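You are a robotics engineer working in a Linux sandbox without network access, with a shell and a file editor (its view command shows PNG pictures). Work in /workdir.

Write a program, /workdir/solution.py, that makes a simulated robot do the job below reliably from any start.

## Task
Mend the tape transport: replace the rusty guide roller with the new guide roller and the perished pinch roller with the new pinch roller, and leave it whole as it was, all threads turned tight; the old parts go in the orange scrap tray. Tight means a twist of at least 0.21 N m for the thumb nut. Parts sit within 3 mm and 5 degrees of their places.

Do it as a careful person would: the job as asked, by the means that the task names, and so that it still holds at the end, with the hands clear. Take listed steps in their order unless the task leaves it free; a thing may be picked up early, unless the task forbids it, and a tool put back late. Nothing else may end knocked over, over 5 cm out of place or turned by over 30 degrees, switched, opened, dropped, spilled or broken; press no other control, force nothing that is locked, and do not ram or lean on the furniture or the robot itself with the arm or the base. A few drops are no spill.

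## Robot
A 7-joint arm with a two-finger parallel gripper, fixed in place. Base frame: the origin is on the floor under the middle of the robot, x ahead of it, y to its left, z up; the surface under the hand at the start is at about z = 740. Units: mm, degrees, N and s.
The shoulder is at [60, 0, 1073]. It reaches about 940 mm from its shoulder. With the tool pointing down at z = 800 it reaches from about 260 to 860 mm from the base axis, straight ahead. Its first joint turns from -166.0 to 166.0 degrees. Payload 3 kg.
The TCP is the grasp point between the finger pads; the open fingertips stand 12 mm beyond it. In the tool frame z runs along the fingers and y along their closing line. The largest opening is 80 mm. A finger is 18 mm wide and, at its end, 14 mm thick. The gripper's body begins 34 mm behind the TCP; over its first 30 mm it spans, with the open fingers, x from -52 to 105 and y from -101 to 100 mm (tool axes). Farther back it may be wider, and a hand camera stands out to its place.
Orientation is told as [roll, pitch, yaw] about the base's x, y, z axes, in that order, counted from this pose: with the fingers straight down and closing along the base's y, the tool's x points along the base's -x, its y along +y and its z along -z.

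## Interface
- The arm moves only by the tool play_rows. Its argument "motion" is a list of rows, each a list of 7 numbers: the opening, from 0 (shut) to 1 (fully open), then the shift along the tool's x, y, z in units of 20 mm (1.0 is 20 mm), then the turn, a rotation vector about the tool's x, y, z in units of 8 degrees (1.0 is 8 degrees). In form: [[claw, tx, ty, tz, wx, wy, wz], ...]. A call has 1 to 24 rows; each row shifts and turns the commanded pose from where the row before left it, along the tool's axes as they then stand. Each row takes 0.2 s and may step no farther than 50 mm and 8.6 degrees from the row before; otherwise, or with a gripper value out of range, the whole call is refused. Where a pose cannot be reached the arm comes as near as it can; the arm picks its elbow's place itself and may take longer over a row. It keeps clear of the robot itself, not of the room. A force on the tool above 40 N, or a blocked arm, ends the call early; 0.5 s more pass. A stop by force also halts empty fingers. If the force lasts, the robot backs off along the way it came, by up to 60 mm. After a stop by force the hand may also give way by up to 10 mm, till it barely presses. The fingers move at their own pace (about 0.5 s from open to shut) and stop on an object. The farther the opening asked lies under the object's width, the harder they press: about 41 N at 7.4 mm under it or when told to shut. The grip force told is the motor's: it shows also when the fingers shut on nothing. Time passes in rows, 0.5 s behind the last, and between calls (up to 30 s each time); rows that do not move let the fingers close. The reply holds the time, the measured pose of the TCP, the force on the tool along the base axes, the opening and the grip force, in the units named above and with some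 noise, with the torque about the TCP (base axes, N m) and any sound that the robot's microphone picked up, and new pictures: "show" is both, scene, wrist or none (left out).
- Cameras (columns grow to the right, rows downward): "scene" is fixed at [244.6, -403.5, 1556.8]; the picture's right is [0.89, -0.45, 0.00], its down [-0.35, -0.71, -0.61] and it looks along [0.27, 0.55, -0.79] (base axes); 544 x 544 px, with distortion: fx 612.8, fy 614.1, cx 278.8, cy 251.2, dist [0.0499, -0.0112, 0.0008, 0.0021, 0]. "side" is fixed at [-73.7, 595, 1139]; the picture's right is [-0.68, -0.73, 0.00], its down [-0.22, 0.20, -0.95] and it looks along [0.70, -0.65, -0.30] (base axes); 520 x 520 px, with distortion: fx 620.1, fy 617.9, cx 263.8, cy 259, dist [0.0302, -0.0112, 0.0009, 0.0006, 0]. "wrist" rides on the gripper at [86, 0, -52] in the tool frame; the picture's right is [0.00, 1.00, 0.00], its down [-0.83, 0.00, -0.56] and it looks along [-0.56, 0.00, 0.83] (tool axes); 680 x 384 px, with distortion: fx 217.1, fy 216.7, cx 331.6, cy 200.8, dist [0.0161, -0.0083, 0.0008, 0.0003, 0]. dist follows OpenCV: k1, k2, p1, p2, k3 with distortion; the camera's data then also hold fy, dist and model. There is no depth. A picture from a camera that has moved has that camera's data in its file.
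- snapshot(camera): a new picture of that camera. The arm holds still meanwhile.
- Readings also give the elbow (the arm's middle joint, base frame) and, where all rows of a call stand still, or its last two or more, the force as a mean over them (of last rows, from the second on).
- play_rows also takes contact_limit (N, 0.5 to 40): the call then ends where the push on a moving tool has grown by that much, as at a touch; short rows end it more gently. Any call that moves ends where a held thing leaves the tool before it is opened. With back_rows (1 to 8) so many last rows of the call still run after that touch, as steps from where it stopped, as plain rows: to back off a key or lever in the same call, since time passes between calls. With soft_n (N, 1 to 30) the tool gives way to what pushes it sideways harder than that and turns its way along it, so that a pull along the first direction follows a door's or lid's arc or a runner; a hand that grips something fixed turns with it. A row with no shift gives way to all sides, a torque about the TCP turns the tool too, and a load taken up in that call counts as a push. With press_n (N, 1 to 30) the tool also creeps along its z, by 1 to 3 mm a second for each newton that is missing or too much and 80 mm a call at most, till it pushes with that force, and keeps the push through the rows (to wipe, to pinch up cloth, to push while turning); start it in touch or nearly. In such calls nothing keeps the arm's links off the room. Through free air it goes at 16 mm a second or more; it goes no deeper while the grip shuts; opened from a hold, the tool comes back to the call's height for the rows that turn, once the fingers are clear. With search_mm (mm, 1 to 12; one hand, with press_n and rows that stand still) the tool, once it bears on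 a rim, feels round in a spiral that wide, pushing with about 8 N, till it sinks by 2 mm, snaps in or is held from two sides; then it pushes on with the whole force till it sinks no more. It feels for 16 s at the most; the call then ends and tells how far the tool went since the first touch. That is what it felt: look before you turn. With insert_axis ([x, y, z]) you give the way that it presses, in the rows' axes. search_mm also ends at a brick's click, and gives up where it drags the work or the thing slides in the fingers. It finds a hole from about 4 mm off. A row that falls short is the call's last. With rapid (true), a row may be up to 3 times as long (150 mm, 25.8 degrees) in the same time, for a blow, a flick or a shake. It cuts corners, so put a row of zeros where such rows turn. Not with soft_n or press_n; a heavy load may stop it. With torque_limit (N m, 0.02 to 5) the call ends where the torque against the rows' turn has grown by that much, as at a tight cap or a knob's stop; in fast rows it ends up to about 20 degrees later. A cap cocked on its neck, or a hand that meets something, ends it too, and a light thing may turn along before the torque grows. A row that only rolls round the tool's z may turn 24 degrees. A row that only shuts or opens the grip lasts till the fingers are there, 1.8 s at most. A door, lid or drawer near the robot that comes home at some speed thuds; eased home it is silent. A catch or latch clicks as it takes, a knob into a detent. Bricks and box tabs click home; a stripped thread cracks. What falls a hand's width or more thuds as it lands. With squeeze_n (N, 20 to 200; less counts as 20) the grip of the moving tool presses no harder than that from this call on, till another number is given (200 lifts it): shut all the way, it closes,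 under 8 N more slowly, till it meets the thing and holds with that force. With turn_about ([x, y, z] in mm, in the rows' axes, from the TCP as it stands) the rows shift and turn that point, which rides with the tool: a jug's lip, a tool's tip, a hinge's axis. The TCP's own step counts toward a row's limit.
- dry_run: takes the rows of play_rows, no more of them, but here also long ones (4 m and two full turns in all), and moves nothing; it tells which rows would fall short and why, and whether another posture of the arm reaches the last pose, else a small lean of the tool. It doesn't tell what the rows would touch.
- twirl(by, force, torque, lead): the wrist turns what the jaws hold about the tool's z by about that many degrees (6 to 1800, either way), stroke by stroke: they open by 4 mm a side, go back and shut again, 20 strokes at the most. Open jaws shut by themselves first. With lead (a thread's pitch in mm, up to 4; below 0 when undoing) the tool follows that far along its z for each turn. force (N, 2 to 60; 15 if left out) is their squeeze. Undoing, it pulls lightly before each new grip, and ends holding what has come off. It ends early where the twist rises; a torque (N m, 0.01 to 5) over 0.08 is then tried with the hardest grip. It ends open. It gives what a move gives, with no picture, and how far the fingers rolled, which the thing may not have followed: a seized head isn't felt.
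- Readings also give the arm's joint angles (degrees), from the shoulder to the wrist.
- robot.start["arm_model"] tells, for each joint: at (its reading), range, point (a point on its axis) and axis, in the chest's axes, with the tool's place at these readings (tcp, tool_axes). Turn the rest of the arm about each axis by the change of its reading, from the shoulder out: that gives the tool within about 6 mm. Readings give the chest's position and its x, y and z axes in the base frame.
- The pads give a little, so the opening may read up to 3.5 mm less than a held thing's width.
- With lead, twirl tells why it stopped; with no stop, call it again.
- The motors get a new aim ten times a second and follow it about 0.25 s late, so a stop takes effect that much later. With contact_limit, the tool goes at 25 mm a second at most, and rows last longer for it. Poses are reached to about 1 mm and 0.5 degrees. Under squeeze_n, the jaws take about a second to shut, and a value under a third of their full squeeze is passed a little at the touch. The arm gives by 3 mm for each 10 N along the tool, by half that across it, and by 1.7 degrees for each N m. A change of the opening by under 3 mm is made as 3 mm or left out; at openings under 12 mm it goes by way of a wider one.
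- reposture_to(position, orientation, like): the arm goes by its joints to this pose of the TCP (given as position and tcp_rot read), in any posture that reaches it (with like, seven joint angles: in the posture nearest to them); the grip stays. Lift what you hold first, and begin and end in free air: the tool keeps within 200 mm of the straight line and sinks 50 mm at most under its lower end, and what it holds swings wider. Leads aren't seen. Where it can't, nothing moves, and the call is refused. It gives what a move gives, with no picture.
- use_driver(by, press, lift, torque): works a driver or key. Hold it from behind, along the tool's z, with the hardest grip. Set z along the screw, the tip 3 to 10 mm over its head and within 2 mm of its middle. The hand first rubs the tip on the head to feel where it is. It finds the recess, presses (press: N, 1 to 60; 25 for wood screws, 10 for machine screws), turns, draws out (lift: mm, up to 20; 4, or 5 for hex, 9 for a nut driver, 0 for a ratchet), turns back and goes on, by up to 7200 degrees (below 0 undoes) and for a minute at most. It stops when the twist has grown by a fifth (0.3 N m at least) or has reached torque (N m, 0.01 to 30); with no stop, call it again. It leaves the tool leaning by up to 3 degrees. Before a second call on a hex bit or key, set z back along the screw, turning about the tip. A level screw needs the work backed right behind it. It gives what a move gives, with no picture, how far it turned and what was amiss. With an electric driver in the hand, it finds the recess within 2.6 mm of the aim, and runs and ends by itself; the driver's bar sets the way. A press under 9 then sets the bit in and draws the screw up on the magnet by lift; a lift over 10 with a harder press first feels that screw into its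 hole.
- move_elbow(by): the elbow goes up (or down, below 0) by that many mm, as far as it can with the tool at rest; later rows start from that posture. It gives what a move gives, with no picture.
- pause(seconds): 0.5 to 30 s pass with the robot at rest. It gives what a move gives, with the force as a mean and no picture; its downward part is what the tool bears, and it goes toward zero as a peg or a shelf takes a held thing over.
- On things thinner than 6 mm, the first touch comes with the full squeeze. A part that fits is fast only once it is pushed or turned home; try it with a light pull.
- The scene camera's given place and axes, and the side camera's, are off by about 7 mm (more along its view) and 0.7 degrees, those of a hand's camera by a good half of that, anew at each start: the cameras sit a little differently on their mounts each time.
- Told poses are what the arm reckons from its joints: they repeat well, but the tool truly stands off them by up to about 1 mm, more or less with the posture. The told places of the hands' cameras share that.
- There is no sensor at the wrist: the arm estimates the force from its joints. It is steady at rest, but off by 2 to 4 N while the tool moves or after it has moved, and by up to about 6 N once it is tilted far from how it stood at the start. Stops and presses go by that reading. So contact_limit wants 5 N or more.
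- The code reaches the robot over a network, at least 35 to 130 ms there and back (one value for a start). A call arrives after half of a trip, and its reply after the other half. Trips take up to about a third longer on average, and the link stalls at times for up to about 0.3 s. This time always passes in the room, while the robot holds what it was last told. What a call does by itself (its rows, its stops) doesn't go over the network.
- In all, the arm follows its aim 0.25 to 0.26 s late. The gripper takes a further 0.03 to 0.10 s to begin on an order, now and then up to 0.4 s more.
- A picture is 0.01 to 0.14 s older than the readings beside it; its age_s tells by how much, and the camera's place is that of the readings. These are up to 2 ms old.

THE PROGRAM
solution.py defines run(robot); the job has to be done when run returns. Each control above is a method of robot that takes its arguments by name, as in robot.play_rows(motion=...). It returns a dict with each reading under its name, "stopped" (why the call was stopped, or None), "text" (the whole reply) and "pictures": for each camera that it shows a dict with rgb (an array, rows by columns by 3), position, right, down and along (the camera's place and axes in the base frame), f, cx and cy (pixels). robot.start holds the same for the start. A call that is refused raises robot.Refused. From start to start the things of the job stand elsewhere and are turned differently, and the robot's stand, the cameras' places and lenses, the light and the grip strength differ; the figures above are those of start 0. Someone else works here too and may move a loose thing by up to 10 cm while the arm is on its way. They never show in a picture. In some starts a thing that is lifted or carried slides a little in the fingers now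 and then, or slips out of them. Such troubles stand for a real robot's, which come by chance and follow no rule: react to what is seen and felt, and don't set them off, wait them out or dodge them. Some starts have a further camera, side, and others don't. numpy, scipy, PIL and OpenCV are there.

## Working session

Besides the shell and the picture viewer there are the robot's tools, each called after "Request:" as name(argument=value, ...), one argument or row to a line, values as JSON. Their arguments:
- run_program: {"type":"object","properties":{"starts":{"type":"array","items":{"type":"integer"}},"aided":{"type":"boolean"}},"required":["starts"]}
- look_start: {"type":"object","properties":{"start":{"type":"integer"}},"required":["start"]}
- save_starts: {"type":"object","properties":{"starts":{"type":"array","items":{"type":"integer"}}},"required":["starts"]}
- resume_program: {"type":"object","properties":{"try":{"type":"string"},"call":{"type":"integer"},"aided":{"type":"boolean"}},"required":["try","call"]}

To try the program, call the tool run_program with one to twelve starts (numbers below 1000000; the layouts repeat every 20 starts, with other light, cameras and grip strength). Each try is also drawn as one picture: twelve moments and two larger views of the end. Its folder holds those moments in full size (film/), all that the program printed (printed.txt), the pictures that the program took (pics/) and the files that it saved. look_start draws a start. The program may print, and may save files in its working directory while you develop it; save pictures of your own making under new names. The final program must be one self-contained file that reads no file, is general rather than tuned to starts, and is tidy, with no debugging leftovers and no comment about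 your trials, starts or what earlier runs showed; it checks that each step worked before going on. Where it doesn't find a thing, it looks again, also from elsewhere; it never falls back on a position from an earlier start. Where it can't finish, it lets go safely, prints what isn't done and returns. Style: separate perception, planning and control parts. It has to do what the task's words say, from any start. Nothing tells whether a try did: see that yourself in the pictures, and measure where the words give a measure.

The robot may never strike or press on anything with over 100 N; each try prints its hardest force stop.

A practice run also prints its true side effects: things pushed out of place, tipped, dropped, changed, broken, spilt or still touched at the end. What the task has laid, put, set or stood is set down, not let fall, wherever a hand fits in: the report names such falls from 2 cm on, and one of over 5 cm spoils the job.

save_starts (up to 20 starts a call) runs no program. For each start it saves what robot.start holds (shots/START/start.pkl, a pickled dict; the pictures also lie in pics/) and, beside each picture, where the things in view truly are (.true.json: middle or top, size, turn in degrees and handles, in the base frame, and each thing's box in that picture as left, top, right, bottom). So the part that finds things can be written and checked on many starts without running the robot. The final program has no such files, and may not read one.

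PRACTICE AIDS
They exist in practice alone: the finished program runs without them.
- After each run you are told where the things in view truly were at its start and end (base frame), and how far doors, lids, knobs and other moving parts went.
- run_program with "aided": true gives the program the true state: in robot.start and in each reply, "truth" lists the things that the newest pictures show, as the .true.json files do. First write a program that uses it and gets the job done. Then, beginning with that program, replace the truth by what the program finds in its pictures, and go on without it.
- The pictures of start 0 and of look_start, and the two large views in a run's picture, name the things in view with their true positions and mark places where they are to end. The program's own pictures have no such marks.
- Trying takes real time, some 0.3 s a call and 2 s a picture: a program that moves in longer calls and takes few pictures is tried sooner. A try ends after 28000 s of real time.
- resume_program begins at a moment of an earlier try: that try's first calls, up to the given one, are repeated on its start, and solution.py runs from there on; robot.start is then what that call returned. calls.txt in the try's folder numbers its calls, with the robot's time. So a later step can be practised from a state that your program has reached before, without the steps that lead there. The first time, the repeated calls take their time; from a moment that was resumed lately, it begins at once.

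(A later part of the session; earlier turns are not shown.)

View /tmp/b0.png

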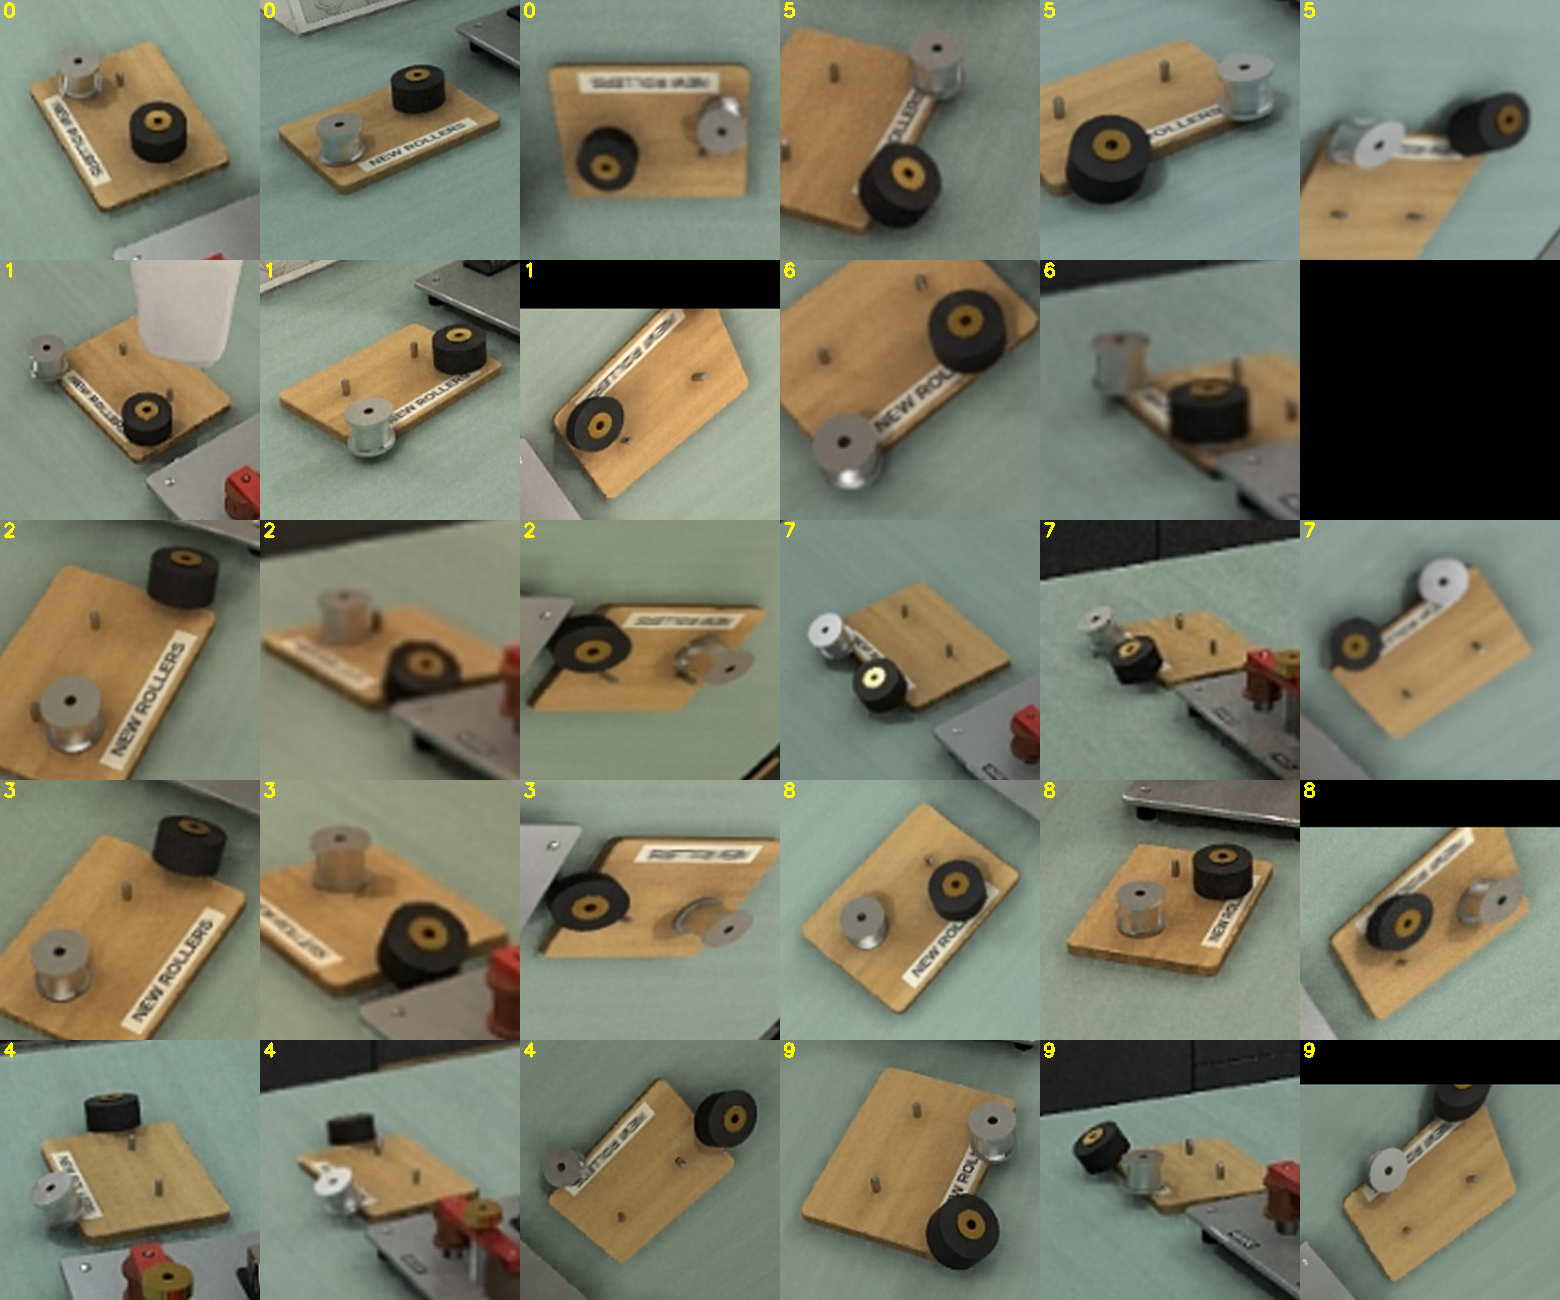

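View /tmp/b1.png

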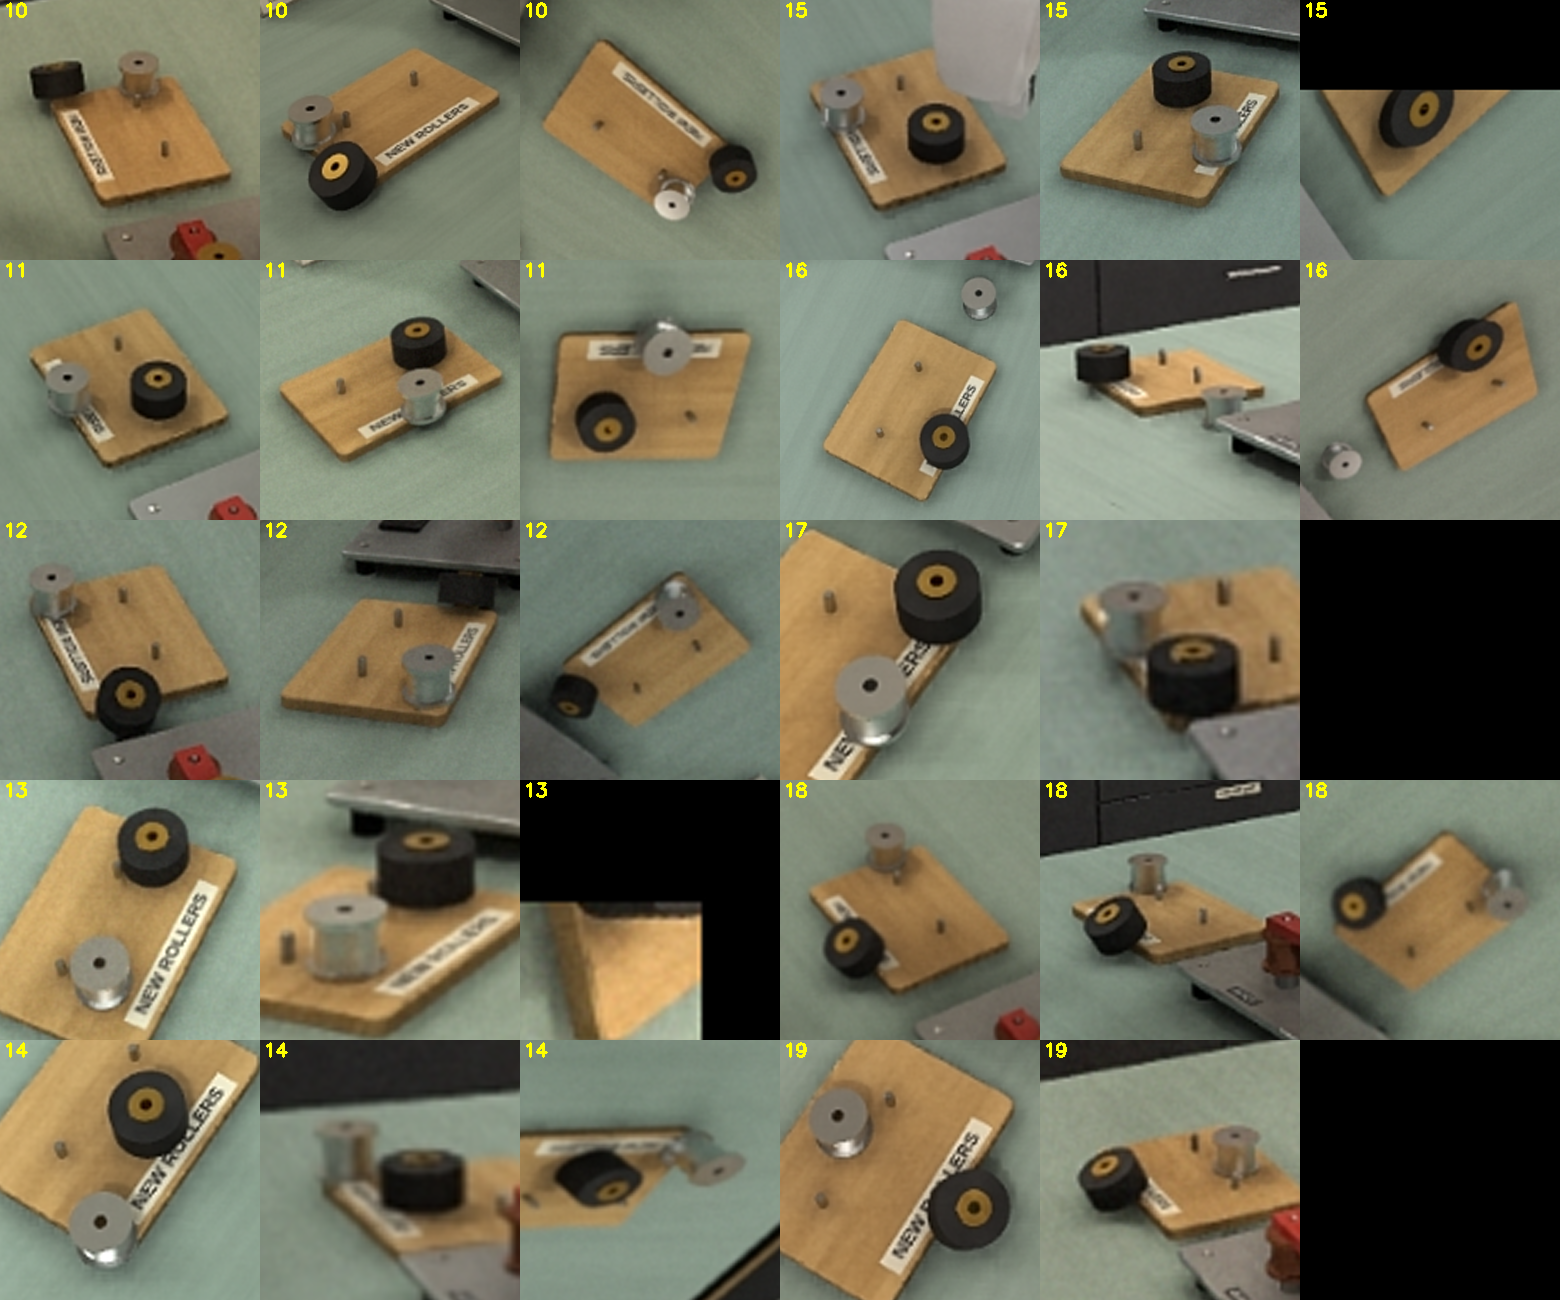

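```bash
cd /workdir; cat > dev/lib.py <<'E'
import numpy as np, pickle, cv2
from scipy.spatial.transform import Rotation as Rot
R0=np.diag([-1.,1.,-1.])
def rot_of(rpy): return Rot.from_euler('xyz',rpy,degrees=True).as_matrix()@R0
def rpy_of(R): return Rot.from_matrix(R@R0).as_euler('xyz',degrees=True)
def down(yaw,pitch=0,roll=0): return rot_of([roll,pitch,yaw])
class Arm:
    def __init__(s,robot):
        s.r=robot; s.last=robot.start; s.claw=min(1,robot.start['grip_width']/80); s.sync(); s.log=[]
    def sync(s):
        s.p=np.array(s.last['position'],float); s.R=rot_of(s.last['tcp_rot'])
    def rows(s,p,R,claw,step=45,turn=8,n=None):
        rv=Rot.from_matrix(s.R.T@R).as_rotvec(degrees=True)
        n=n or max(1,int(np.ceil(np.linalg.norm(p-s.p)/step)),int(np.ceil(np.linalg.norm(rv)/turn)))
        out=[];Rc=s.R.copy(); d=(p-s.p)/n
        for i in range(n):
            out.append([claw,*(Rc.T@d/20),*(rv/n/8)])
            Rc=Rc@Rot.from_rotvec(rv/n,degrees=True).as_matrix()
        return [[float(v) for v in r] for r in out]
    def go(s,p=None,R=None,claw=None,step=45,turn=8,n=None,hold=0,tag='',**kw):
        s.sync()
        p=s.p if p is None else np.array(p,float); R=s.R if R is None else R
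        if claw is not None: s.claw=claw
        rows=s.rows(p,R,s.claw,step,turn,n)+[[s.claw,0,0,0,0,0,0]]*hold
        for i in range(0,len(rows),24):
            s.last=s.r.play_rows(motion=rows[i:i+24],**kw)
            if s.last['stopped']: break
        s.say(tag,p); return s.last
    def say(s,tag,p=None):
        L=s.last
        print(tag,'t',L['time_s'],'aim',None if p is None else np.round(p,1),'pos',L['position'],L['tcp_rot'],'F',L['ft_force'],'T',L['torque'],'w',L['grip_width'],L['grip_force'],'stop',L['stopped'],{k:v for k,v in L.items() if k not in('time_s','position','tcp_rot','ft_force','torque','grip_width','grip_force','stopped','text','pictures','joint angles','elbow','chest position','chest axes','truth')})
    def snap(s,cam='wrist',tag=''):
        r=s.r.snapshot(camera=cam)
        s.log.append(dict(tag=tag,cam=cam,pic=r['pictures'][cam],position=r.get('position',s.last['position']),tcp_rot=r.get('tcp_rot',s.last['tcp_rot']),w=r.get('grip_width'),truth=r.get('truth')))
        return r
    def save(s,name='log.pkl'): pickle.dump(s.log,open(name,'wb'))
E
cat > dev/e1.py <<'E'
def run(robot):
    a=Arm(robot)
    T={t['name']:t for t in robot.start['truth']} if isinstance(robot.start['truth'],list) else robot.start['truth']
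    print(robot.start['truth'])
    c=np.array([501,50,814.])
    a.go(c+[0,0,120],down(0),tag='above'); r=a.snap(); print(r.keys()); print(r['text'])
    a.go(c+[0,0,40],down(0),tag='above'); a.snap()
    a.go(c+[40,0,40],down(0),tag='above'); a.snap()
    a.go(c+[100,0,60],down(0,25),tag='above'); a.snap()
    a.go(c+[0,0,100],down(0),tag='above')
    a.go(c+[0,0,40],down(90),tag='above'); a.snap()
    a.go(c+[0,0,40],down(-90),tag='above'); a.snap()
    a.go(c+[0,0,120],down(0),tag='above')
    a.go([440,50,830],down(0,-30),tag='side'); a.snap()
    a.go([440,50,950],down(0,-30),tag='side')
    a.go([620,-20,960],down(0,-35),tag='leaf'); a.snap()
    a.go([620,120,960],down(0,-35),tag='leaf'); a.snap()
    a.go([500,50,1000],down(0),tag='leaf')
    a.save()
E
cat dev/lib.py dev/e1.py > solution.py
```

```text
(no output)
```

Request:
run_program(
  starts=[0],
  aided=true,
)

```text
start 0: the program ran to its end; ended at 22 s after 22 calls; force stops 0; side effects: none; picture: runs/002_start0/film.png
truly, at the start (base frame, mm): guide roller middle [509.0, 327.0, 761.0], turned 131.0 degrees; pinch roller middle [535.0, 250.0, 761.0], turned -90.0 degrees; roller bridge middle [501.0, 50.0, 803.0], turned -90.0 degrees; thumb nut middle [501.0, 50.0, 814.0], turned -90.0 degrees; rusty guide roller middle [501.0, 96.0, 786.0], turned -90.0 degrees; perished pinch roller middle [501.0, 4.0, 786.0], turned -90.0 degrees; orange scrap tray top [528.0, -192.0, 744.0], turned -87.0 degrees; roller board middle [525.0, 280.0, 750.0], turned -90.0 degrees; tape transport plate middle [535.0, 50.0, 777.0], turned -90.0 degrees
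truly, at the end (base frame, mm): guide roller middle [509.0, 327.0, 761.0], turned 131.0 degrees; pinch roller middle [535.0, 250.0, 761.0], turned -90.0 degrees; roller bridge middle [501.0, 50.0, 803.0], turned -90.0 degrees; thumb nut middle [501.0, 50.0, 814.0], turned -90.0 degrees; rusty guide roller middle [501.0, 96.0, 786.0], turned -90.0 degrees; perished pinch roller middle [501.0, 4.0, 786.0], turned -90.0 degrees; orange scrap tray top [528.0, -192.0, 744.0], turned -87.0 degrees; tape transport plate middle [535.0, 50.0, 777.0], turned -90.0 degrees; roller board middle [525.0, 280.0, 750.0], turned -90.0 degrees; scrap tray middle [528.0, -192.0, 755.0], turned -87.0 degrees; tape transport leaflet middle [815.0, 50.0, 873.0], turned -90.0 degrees
80.1 0.1 stop None {"joints allow a turn about the tool's z of": [240.0, -120.0]}
above t 16.1 aim [501.  50. 854.] pos [500.3, 50.3, 853.5] [0.3, -0.3, -93.5] F [-1.2, -1.1, -0.7] T [-0.08, -0.24, 0.02] w 80.1 0.1 stop None {'out of reach, approached as far as the arm can': 'row 23 (row 23: joint 7 at its end (1 is at the shoulder); short by 0.0 mm and 3.0 degrees)', "joints allow a turn about the tool's z of": [330.0, 0.0]}
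above t 17.7 aim [501.  50. 934.] pos [501.2, 49.6, 854.6] [0.3, -0.3, -93.5] F [-2.1, -2.0, 2.1] T [0.15, -0.19, -0.01] w 80.1 0.1 stop None {'out of reach, approached as far as the arm can': 'row 1 (row 1: joint 7 at its end (1 is at the shoulder); short by 6.0 mm and 8.0 degrees)', "joints allow a turn about the tool's z of": [320.0, 0.0]}
side t 18.5 aim [440.  50. 830.] pos [501.2, 49.7, 854.5] [0.2, -0.3, -93.5] F [-2.2, -2.0, 2.0] T [0.13, -0.23, -0.03] w 80.1 0.1 stop None {'out of reach, approached as far as the arm can': 'row 1 (row 1: joint 7 at its end (1 is at the shoulder); short by 5.0 mm and 8.0 degrees)', "joints allow a turn about the tool's z of": [320.0, 0.0]}
side t 19.3 aim [440.  50. 950.] pos [501.6, 48.3, 854.5] [0.2, -0.3, -93.5] F [-2.7, -2.2, 0.3] T [0.25, -0.31, -0.12] w 80.1 0.1 stop None {'out of reach, approached as far as the arm can': 'row 1 (row 1: joint 7 at its end (1 is at the shoulder); short by 8.0 mm and 8.0 degrees)', "joints allow a turn about the tool's z of": [330.0, 0.0]}
leaf t 20.0 aim [620. -20. 960.] pos [502.5, 46.6, 856.2] [0.7, -0.5, -94.0] F [-2.8, -2.3, -0.1] T [0.21, -0.2, -0.17] w 80.1 0.0 stop None {'out of reach, approached as far as the arm can': 'row 1 (row 1: joint 7 at its end (1 is at the shoulder); short by 12.0 mm and 8.0 degrees)', "joints allow a turn about the tool's z of": [330.0, 0.0]}
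leaf t 20.9 aim [620. 120. 960.] pos [503.6, 47.0, 856.2] [0.6, -0.8, -93.6] F [-1.6, -1.9, 0.9] T [0.1, -0.04, -0.03] w 80.1 0.1 stop None {'out of reach, approached as far as the arm can': 'row 1 (row 1: joint 7 at its end (1 is at the shoulder); short by 12.0 mm and 7.0 degrees)', "joints allow a turn about the tool's z of": [330.0, 0.0]}
leaf t 21.7 aim [ 500.   50. 1000.] pos [503.6, 46.1, 856.4] [0.6, -0.8, -93.7] F [-2.6, -2.9, 0.2] T [0.28, -0.14, -0.07] w 80.1 0.1 stop None {'out of reach, approached as far as the arm can': 'row 1 (row 1: joint 7 at its end (1 is at the shoulder); short by 12.0 mm and 8.0 degrees)', "joints allow a turn about the tool's z of": [330.0, 0.0]}
```

```bash
cd /workdir; ls -R runs/002_start0; cut -c1-330 runs/002_start0/printed.txt | head -24; cat runs/002_start0/calls.txt | cut -c1-200 | head
```

```text
runs/002_start0:
calls.txt
film
film.png
log.pkl
pics
printed.txt
solution.py

runs/002_start0/film:
00_0s.png
01_0s.png
02_5s.png
03_5s.png
04_5s.png
05_16s.png
06_16s.png
07_22s.png
08_22s.png
09_22s.png
10_22s.png
11_22s.png

runs/002_start0/pics:
000_scene.json
000_scene.png
000_side.json
000_side.png
000_wrist.json
000_wrist.png
002_wrist.json
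002_wrist.png
004_wrist.json
004_wrist.png
006_wrist.json
006_wrist.png
009_wrist.json
009_wrist.png
012_wrist.json
012_wrist.png
015_wrist.json
015_wrist.png
018_wrist.json
018_wrist.png
021_wrist.json
021_wrist.png
023_wrist.json
023_wrist.png
[{'name': 'guide roller', 'centre': [509.0, 327.0, 761.0], 'size': [31.0, 31.0, 24.0], 'yaw': 131.0, 'tilt': 0, 'foot_top_z': [749.0, 773.0]}, {'name': 'pinch roller', 'centre': [535.0, 250.0, 761.0], 'size': [40.0, 40.0, 24.0], 'yaw': -90.0, 'tilt': 0, 'foot_top_z': [749.0, 773.0]}, {'name': 'roller bridge', 'centre': [501.0, 5
above t 2.0 aim [501.  50. 934.] pos [500.8, 50.2, 934.0] [0.2, 0.1, 0.0] F [0.3, -1.4, 0.0] T [0.02, 0.18, -0.04] w 80.1 0.1 stop None {"joints allow a turn about the tool's z of": [110.0, -220.0]}
dict_keys(['stopped', 'text', 'taken', 'truth', 'pictures'])
taken
above t 3.0 aim [501.  50. 854.] pos [501.4, 49.4, 854.6] [-0.1, 0.0, -0.1] F [-2.5, -1.8, 0.0] T [0.11, -0.26, -0.01] w 80.1 0.0 stop None {"joints allow a turn about the tool's z of": [120.0, -220.0]}
above t 3.8 aim [541.  50. 854.] pos [541.2, 49.8, 853.2] [-0.2, 0.2, -0.1] F [-2.4, -1.3, -1.5] T [0.06, -0.22, -0.02] w 80.1 0.1 stop None {"joints allow a turn about the tool's z of": [150.0, -220.0]}
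above t 5.3 aim [601.  50. 874.] pos [600.8, 50.8, 874.2] [0.1, 25.0, 0.2] F [0.7, -1.1, -0.7] T [-0.06, 0.31, -0.15] w 80.1 0.1 stop None {"joints allow a turn about the tool's z of": [150.0, -220.0]}
above t 6.7 aim [501.  50. 914.] pos [500.0, 50.6, 913.9] [0.2, -0.3, -0.1] F [-1.8, -2.2, 0.5] T [0.17, -0.25, 0.01] w 80.1 0.1 stop None {"joints allow a turn about the tool's z of": [110.0, -210.0]}
above t 9.7 aim [501.  50. 854.] pos [502.1, 49.4, 854.3] [0.2, -0.1, 90.3] F [-2.5, -3.3, 1.1] T [0.39, -0.17, -0.13] w 80.1 0.1 stop None {"joints allow a turn about the tool's z of": [240.0, -120.0]}
above t 16.1 aim [501.  50. 854.] pos [500.3, 50.3, 853.5] [0.3, -0.3, -93.5] F [-1.2, -1.1, -0.7] T [-0.08, -0.24, 0.02] w 80.1 0.1 stop None {'out of reach, approached as far as the arm can': 'row 23 (row 23: joint 7 at its end (1 is at the shoulder); short by 0.0 mm and 3.0 degrees)', "joints allow a turn about the tool's z o
above t 17.7 aim [501.  50. 934.] pos [501.2, 49.6, 854.6] [0.3, -0.3, -93.5] F [-2.1, -2.0, 2.1] T [0.15, -0.19, -0.01] w 80.1 0.1 stop None {'out of reach, approached as far as the arm can': 'row 1 (row 1: joint 7 at its end (1 is at the shoulder); short by 6.0 mm and 8.0 degrees)', "joints allow a turn about the tool's z of":
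side t 18.5 aim [440.  50. 830.] pos [501.2, 49.7, 854.5] [0.2, -0.3, -93.5] F [-2.2, -2.0, 2.0] T [0.13, -0.23, -0.03] w 80.1 0.1 stop None {'out of reach, approached as far as the arm can': 'row 1 (row 1: joint 7 at its end (1 is at the shoulder); short by 5.0 mm and 8.0 degrees)', "joints allow a turn about the tool's z of": 
side t 19.3 aim [440.  50. 950.] pos [501.6, 48.3, 854.5] [0.2, -0.3, -93.5] F [-2.7, -2.2, 0.3] T [0.25, -0.31, -0.12] w 80.1 0.1 stop None {'out of reach, approached as far as the arm can': 'row 1 (row 1: joint 7 at its end (1 is at the shoulder); short by 8.0 mm and 8.0 degrees)', "joints allow a turn about the tool's z of": 
leaf t 20.0 aim [620. -20. 960.] pos [502.5, 46.6, 856.2] [0.7, -0.5, -94.0] F [-2.8, -2.3, -0.1] T [0.21, -0.2, -0.17] w 80.1 0.0 stop None {'out of reach, approached as far as the arm can': 'row 1 (row 1: joint 7 at its end (1 is at the shoulder); short by 12.0 mm and 8.0 degrees)', "joints allow a turn about the tool's z of":
leaf t 20.9 aim [620. 120. 960.] pos [503.6, 47.0, 856.2] [0.6, -0.8, -93.6] F [-1.6, -1.9, 0.9] T [0.1, -0.04, -0.03] w 80.1 0.1 stop None {'out of reach, approached as far as the arm can': 'row 1 (row 1: joint 7 at its end (1 is at the shoulder); short by 12.0 mm and 7.0 degrees)', "joints allow a turn about the tool's z of": 
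leaf t 21.7 aim [ 500.   50. 1000.] pos [503.6, 46.1, 856.4] [0.6, -0.8, -93.7] F [-2.6, -2.9, 0.2] T [0.28, -0.14, -0.07] w 80.1 0.1 stop None {'out of reach, approached as far as the arm can': 'row 1 (row 1: joint 7 at its end (1 is at the shoulder); short by 12.0 mm and 8.0 degrees)', "joints allow a turn about the tool's z o
1 2.0 s play_rows
2 2.0 s snapshot
3 3.0 s play_rows
4 3.1 s snapshot
5 3.8 s play_rows
6 3.9 s snapshot
7 5.3 s play_rows
8 5.3 s snapshot
9 6.7 s play_rows
10 9.7 s play_rows
```

```bash
cd /workdir; cat > dev/mont.py <<'E'
import sys,cv2,numpy as np
def mont(files,out,cols=2,scale=1.0,crop=None):
    ims=[]
    for f in files:
        im=cv2.imread(f) if isinstance(f,str) else f
        if crop: im=im[crop[1]:crop[3],crop[0]:crop[2]]
        im=cv2.resize(im,None,fx=scale,fy=scale,interpolation=cv2.INTER_CUBIC)
        if isinstance(f,str): cv2.putText(im,'/'.join(f.split('/')[-3::2]),(3,14),0,0.45,(0,255,255),1)
        ims.append(im)
    H=max(i.shape[0] for i in ims);W=max(i.shape[1] for i in ims)
    ims=[cv2.copyMakeBorder(i,0,H-i.shape[0],0,W-i.shape[1],0) for i in ims]
    while len(ims)%cols: ims.append(np.zeros_like(ims[0]))
    cv2.imwrite(out,np.vstack([np.hstack(ims[i:i+cols]) for i in range(0,len(ims),cols)]))
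if __name__=='__main__':
    mont(sys.argv[4:],sys.argv[1],int(sys.argv[2]),float(sys.argv[3]))
E
python3 dev/mont.py /tmp/a.png 2 1.3 runs/002_start0/pics/{002,004,006,009,012,015}_wrist.png
```

```text
(no output)
```

View /tmp/a.png

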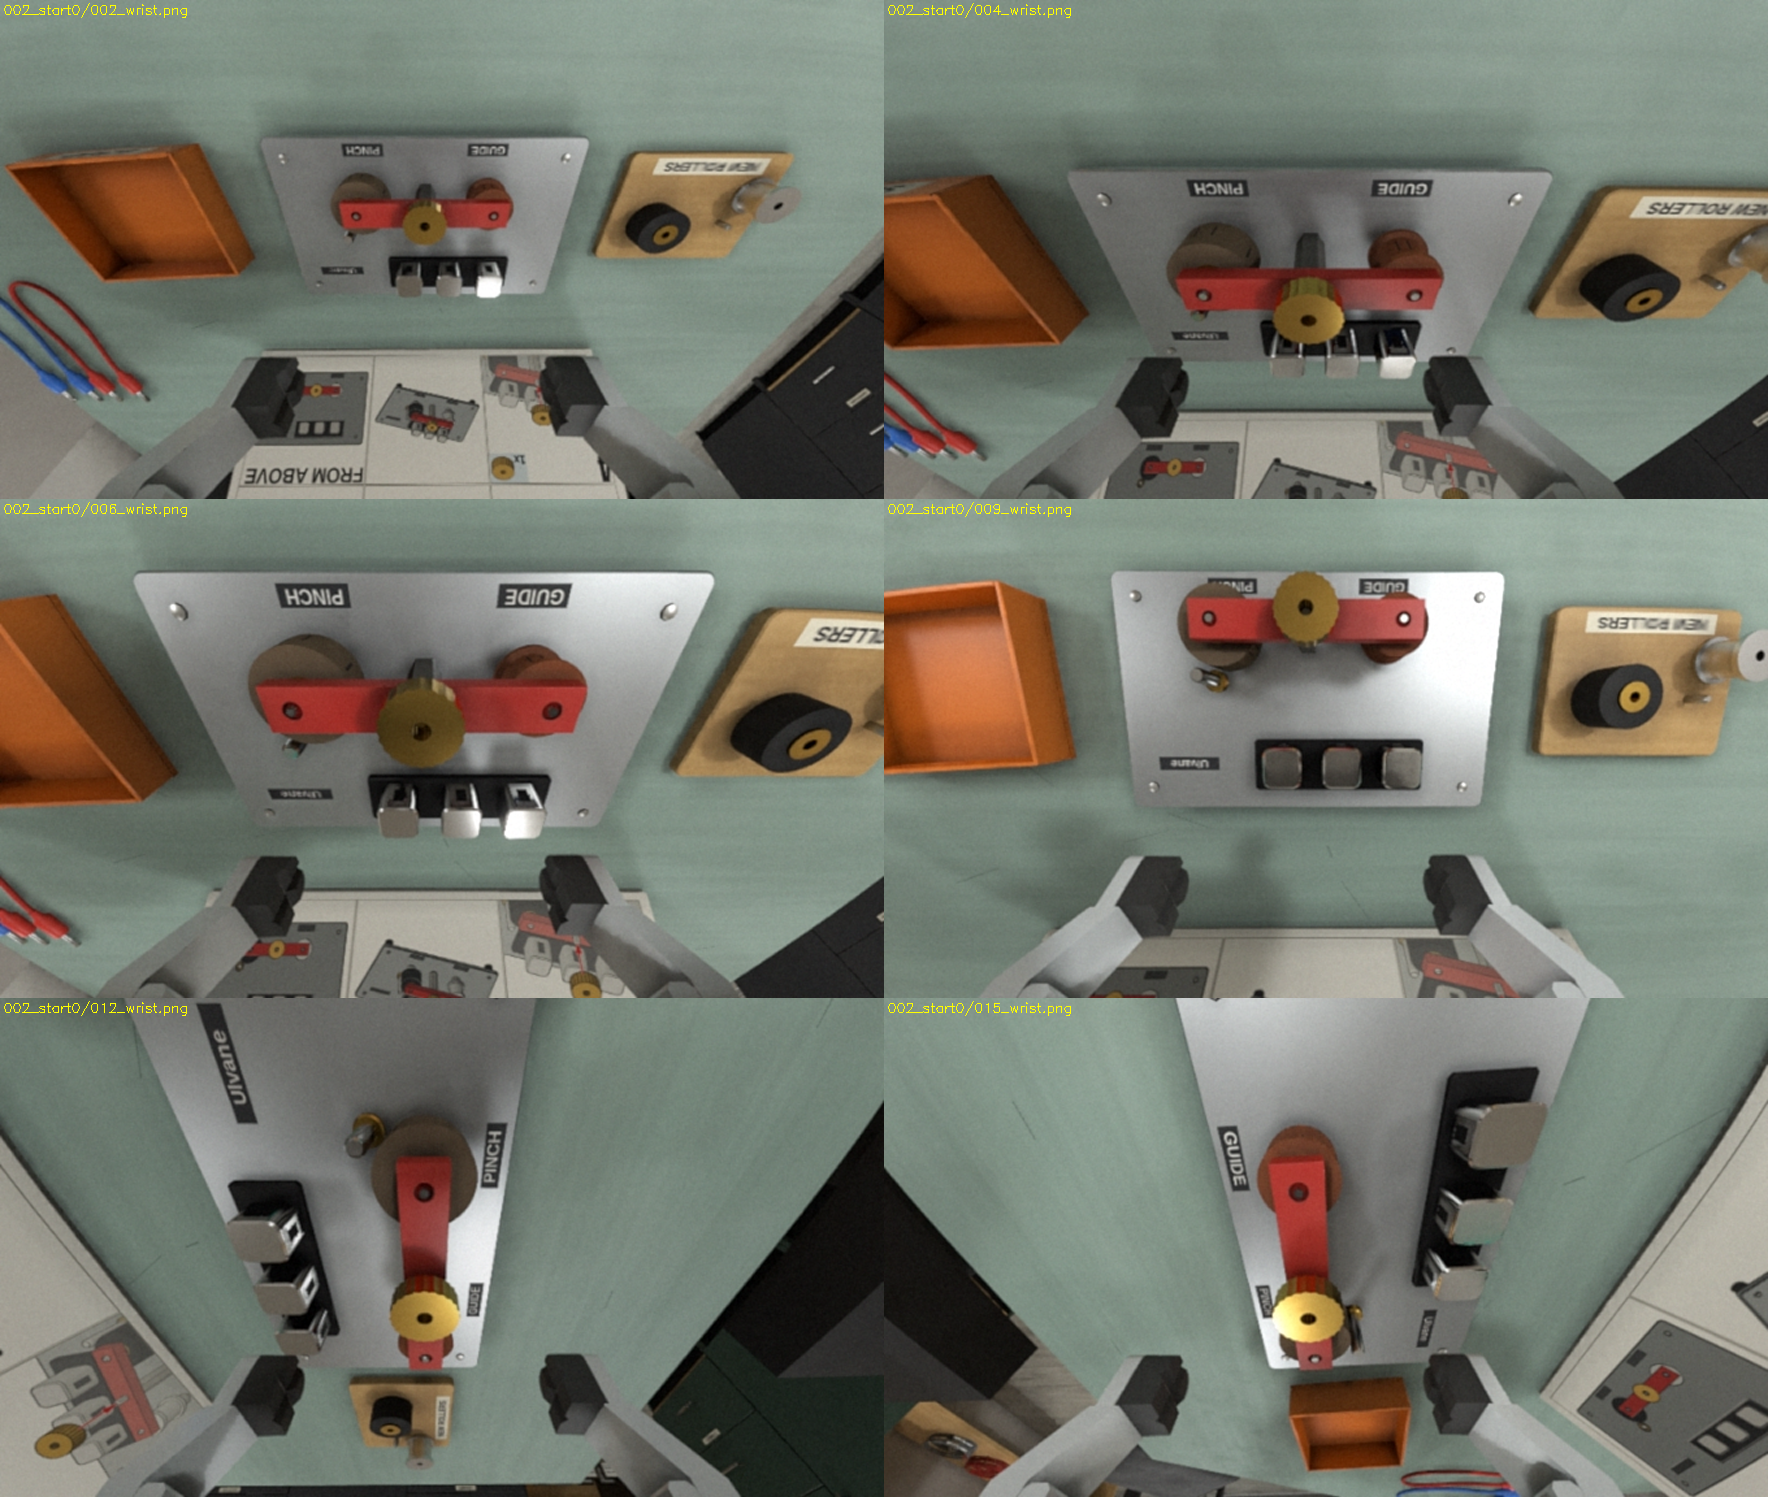

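```bash
cd /workdir; cat > dev/e1.py <<'E'
def run(robot):
    a=Arm(robot)
    c=np.array([501,50,814.])
    a.go([500,50,1000],down(0),tag='leaf')
    a.go([660,-30,930],down(0,-20),tag='leaf'); a.snap()
    a.go([660,130,930],down(0,-20),tag='leaf'); a.snap()
    a.go([660,130,1000],down(0,-20),tag='leaf'); a.snap()
    a.go([660,-30,1000],down(0,-20),tag='leaf'); a.snap()
    a.go([500,50,950],down(0),tag='leaf')
    a.go([450,50,790],down(0,-20),tag='side'); a.snap()
    a.go([450,50,900],down(0),tag='side')
    a.go(c+[0,0,40],down(0),tag='above'); a.snap()
    a.go(c+[0,0,3],down(0),claw=0.6,tag='at nut'); a.snap()
    r=robot.twirl(by=-720,force=30,lead=-1.0); a.last=r; a.say('twirl'); print(r['text']); a.snap()
    print([t for t in a.log[-1]['truth'] if t['name']=='thumb nut'])
    a.save()
E
cat dev/lib.py dev/e1.py > solution.py
```

```text
(no output)
```

Request:
run_program(
  starts=[0],
  aided=true,
)

```text
start 0: the program ran to its end; ended at 65 s after 19 calls; force stops 1, the hardest at 40 N; side effects: none; picture: runs/003_start0/film.png
truly, at the start (base frame, mm): guide roller middle [509.0, 327.0, 761.0], turned 131.0 degrees; pinch roller middle [535.0, 250.0, 761.0], turned -90.0 degrees; roller bridge middle [501.0, 50.0, 803.0], turned -90.0 degrees; thumb nut middle [501.0, 50.0, 814.0], turned -90.0 degrees; rusty guide roller middle [501.0, 96.0, 786.0], turned -90.0 degrees; perished pinch roller middle [501.0, 4.0, 786.0], turned -90.0 degrees; orange scrap tray top [528.0, -192.0, 744.0], turned -87.0 degrees; roller board middle [525.0, 280.0, 750.0], turned -90.0 degrees; tape transport plate middle [535.0, 50.0, 777.0], turned -90.0 degrees
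truly, at the end (base frame, mm): guide roller middle [509.0, 327.0, 761.0], turned 131.0 degrees; pinch roller middle [535.0, 250.0, 761.0], turned -90.0 degrees; roller bridge middle [501.0, 50.0, 803.0], turned -90.0 degrees; thumb nut middle [501.0, 50.0, 816.0], turned -91.0 degrees; rusty guide roller middle [501.0, 96.0, 786.0], turned -90.0 degrees; perished pinch roller middle [500.0, 4.0, 786.0], turned -90.0 degrees; orange scrap tray top [528.0, -192.0, 744.0], turned -87.0 degrees; tape transport plate middle [535.0, 50.0, 777.0], turned -90.0 degrees; roller board middle [525.0, 280.0, 750.0], turned -90.0 degrees; scrap tray middle [528.0, -192.0, 755.0], turned -87.0 degrees; tape transport leaflet middle [815.0, 50.0, 873.0], turned -90.0 degrees
7, 0.1] w 80.1 0.1 stop None {"joints allow a turn about the tool's z of": [140.0, -230.0]}
leaf t 7.4 aim [ 660.  -30. 1000.] pos [660.1, -30.0, 999.5] [0.4, -20.2, 0.2] F [-2.5, -2.8, -1.0] T [0.27, -0.3, 0.17] w 80.1 0.0 stop None {"joints allow a turn about the tool's z of": [160.0, -200.0]}
leaf t 9.1 aim [500.  50. 950.] pos [500.3, 50.0, 949.8] [-0.6, -0.1, -0.2] F [-1.1, -2.2, 1.1] T [0.22, -0.13, 0.02] w 80.1 0.1 stop None {"joints allow a turn about the tool's z of": [110.0, -260.0]}
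side t 10.6 aim [450.  50. 790.] pos [450.2, 51.6, 790.5] [0.5, -19.7, -0.1] F [-2.6, -3.6, -0.3] T [0.26, -0.36, 0.07] w 80.1 0.1 stop None {"joints allow a turn about the tool's z of": [160.0, -270.0]}
side t 11.9 aim [450.  50. 900.] pos [449.1, 50.3, 899.6] [-0.3, -0.1, 0.0] F [-0.6, -2.7, 0.8] T [0.31, -0.09, 0.05] w 80.1 0.0 stop None {"joints allow a turn about the tool's z of": [110.0, -260.0]}
above t 12.9 aim [501.  50. 854.] pos [501.5, 49.8, 853.7] [0.3, 0.2, 0.1] F [-4.5, -0.6, -1.4] T [-0.06, -0.32, -0.08] w 80.1 0.1 stop None {"joints allow a turn about the tool's z of": [150.0, -210.0]}
at nut t 14.1 aim [501.  50. 817.] pos [500.6, 49.9, 818.8] [-0.2, 0.1, 0.1] F [-0.4, -2.3, 0.7] T [0.21, -0.05, -0.02] w 48.0 0.0 stop stopped in row 1: the force on the tool passed its limit at 40 N (the readings are from after the stop); the commanded pose is now the measured one {"joints allow a turn about the tool's z of": [160.0, -260.0], 'stops so far': '1, the hardest at 40 N', 'stopped in row 1': 'the force on the tool passed its limit at 40 N (the readings are from after the stop); the commanded pose is now the measured one'}
twirl t 65.3 aim None pos [501.1, 50.0, 821.9] [0.5, 0.2, -179.4] F [-1.8, -2.9, -0.2] T [0.29, -0.15, 0.11] w 42.6 0.0 stop None {'mean force': [-1.76, -2.95, -0.31], 'stops so far': '1, the hardest at 40 N', 'fingers rolled': -720.0, 'strokes': 5}
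time_s: 65.3
position: [501.1, 50.0, 821.9]
tcp_rot: [0.5, 0.2, -179.4]
ft_force: [-1.8, -2.9, -0.2]
mean force: [-1.76, -2.95, -0.31]
torque: [0.29, -0.15, 0.11]
grip_width: 42.6
grip_force: 0.0
joint angles: [-30.2, 15.6, 32.6, 146.9, -24.8, 21.5, -155.9]
elbow: [214.0, -38.0, 1359.1]
chest position: [-0.0, -0.1, 1073.0]
chest axes: [[1.0, 0.0, 0.0], [0.0, 1.0, 0.0], [0.0, 0.0, 1.0]]
stops so far: 1, the hardest at 40 N
fingers rolled: -720.0
strokes: 5
[{'name': 'thumb nut', 'centre': [501.0, 50.0, 816.0], 'size': [28.0, 28.0, 15.0], 'yaw': -91.0, 'tilt': 0, 'foot_top_z': [809.0, 824.0]}]
```

```bash
cd /workdir; ls runs/003_start0/pics/*wrist.png; python3 - <<'E'
import sys; sys.path.insert(0,'dev')
import cv2,glob
from mont import mont
fs=sorted(glob.glob('runs/003_start0/pics/*wrist.png'))[1:]
mont([cv2.rotate(cv2.imread(f),cv2.ROTATE_180) for f in fs],'/tmp/a.png',2,1.3)
E
```

```text
runs/003_start0/pics/000_wrist.png
runs/003_start0/pics/003_wrist.png
runs/003_start0/pics/005_wrist.png
runs/003_start0/pics/008_wrist.png
runs/003_start0/pics/010_wrist.png
runs/003_start0/pics/014_wrist.png
runs/003_start0/pics/017_wrist.png
runs/003_start0/pics/019_wrist.png
runs/003_start0/pics/022_wrist.png
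```

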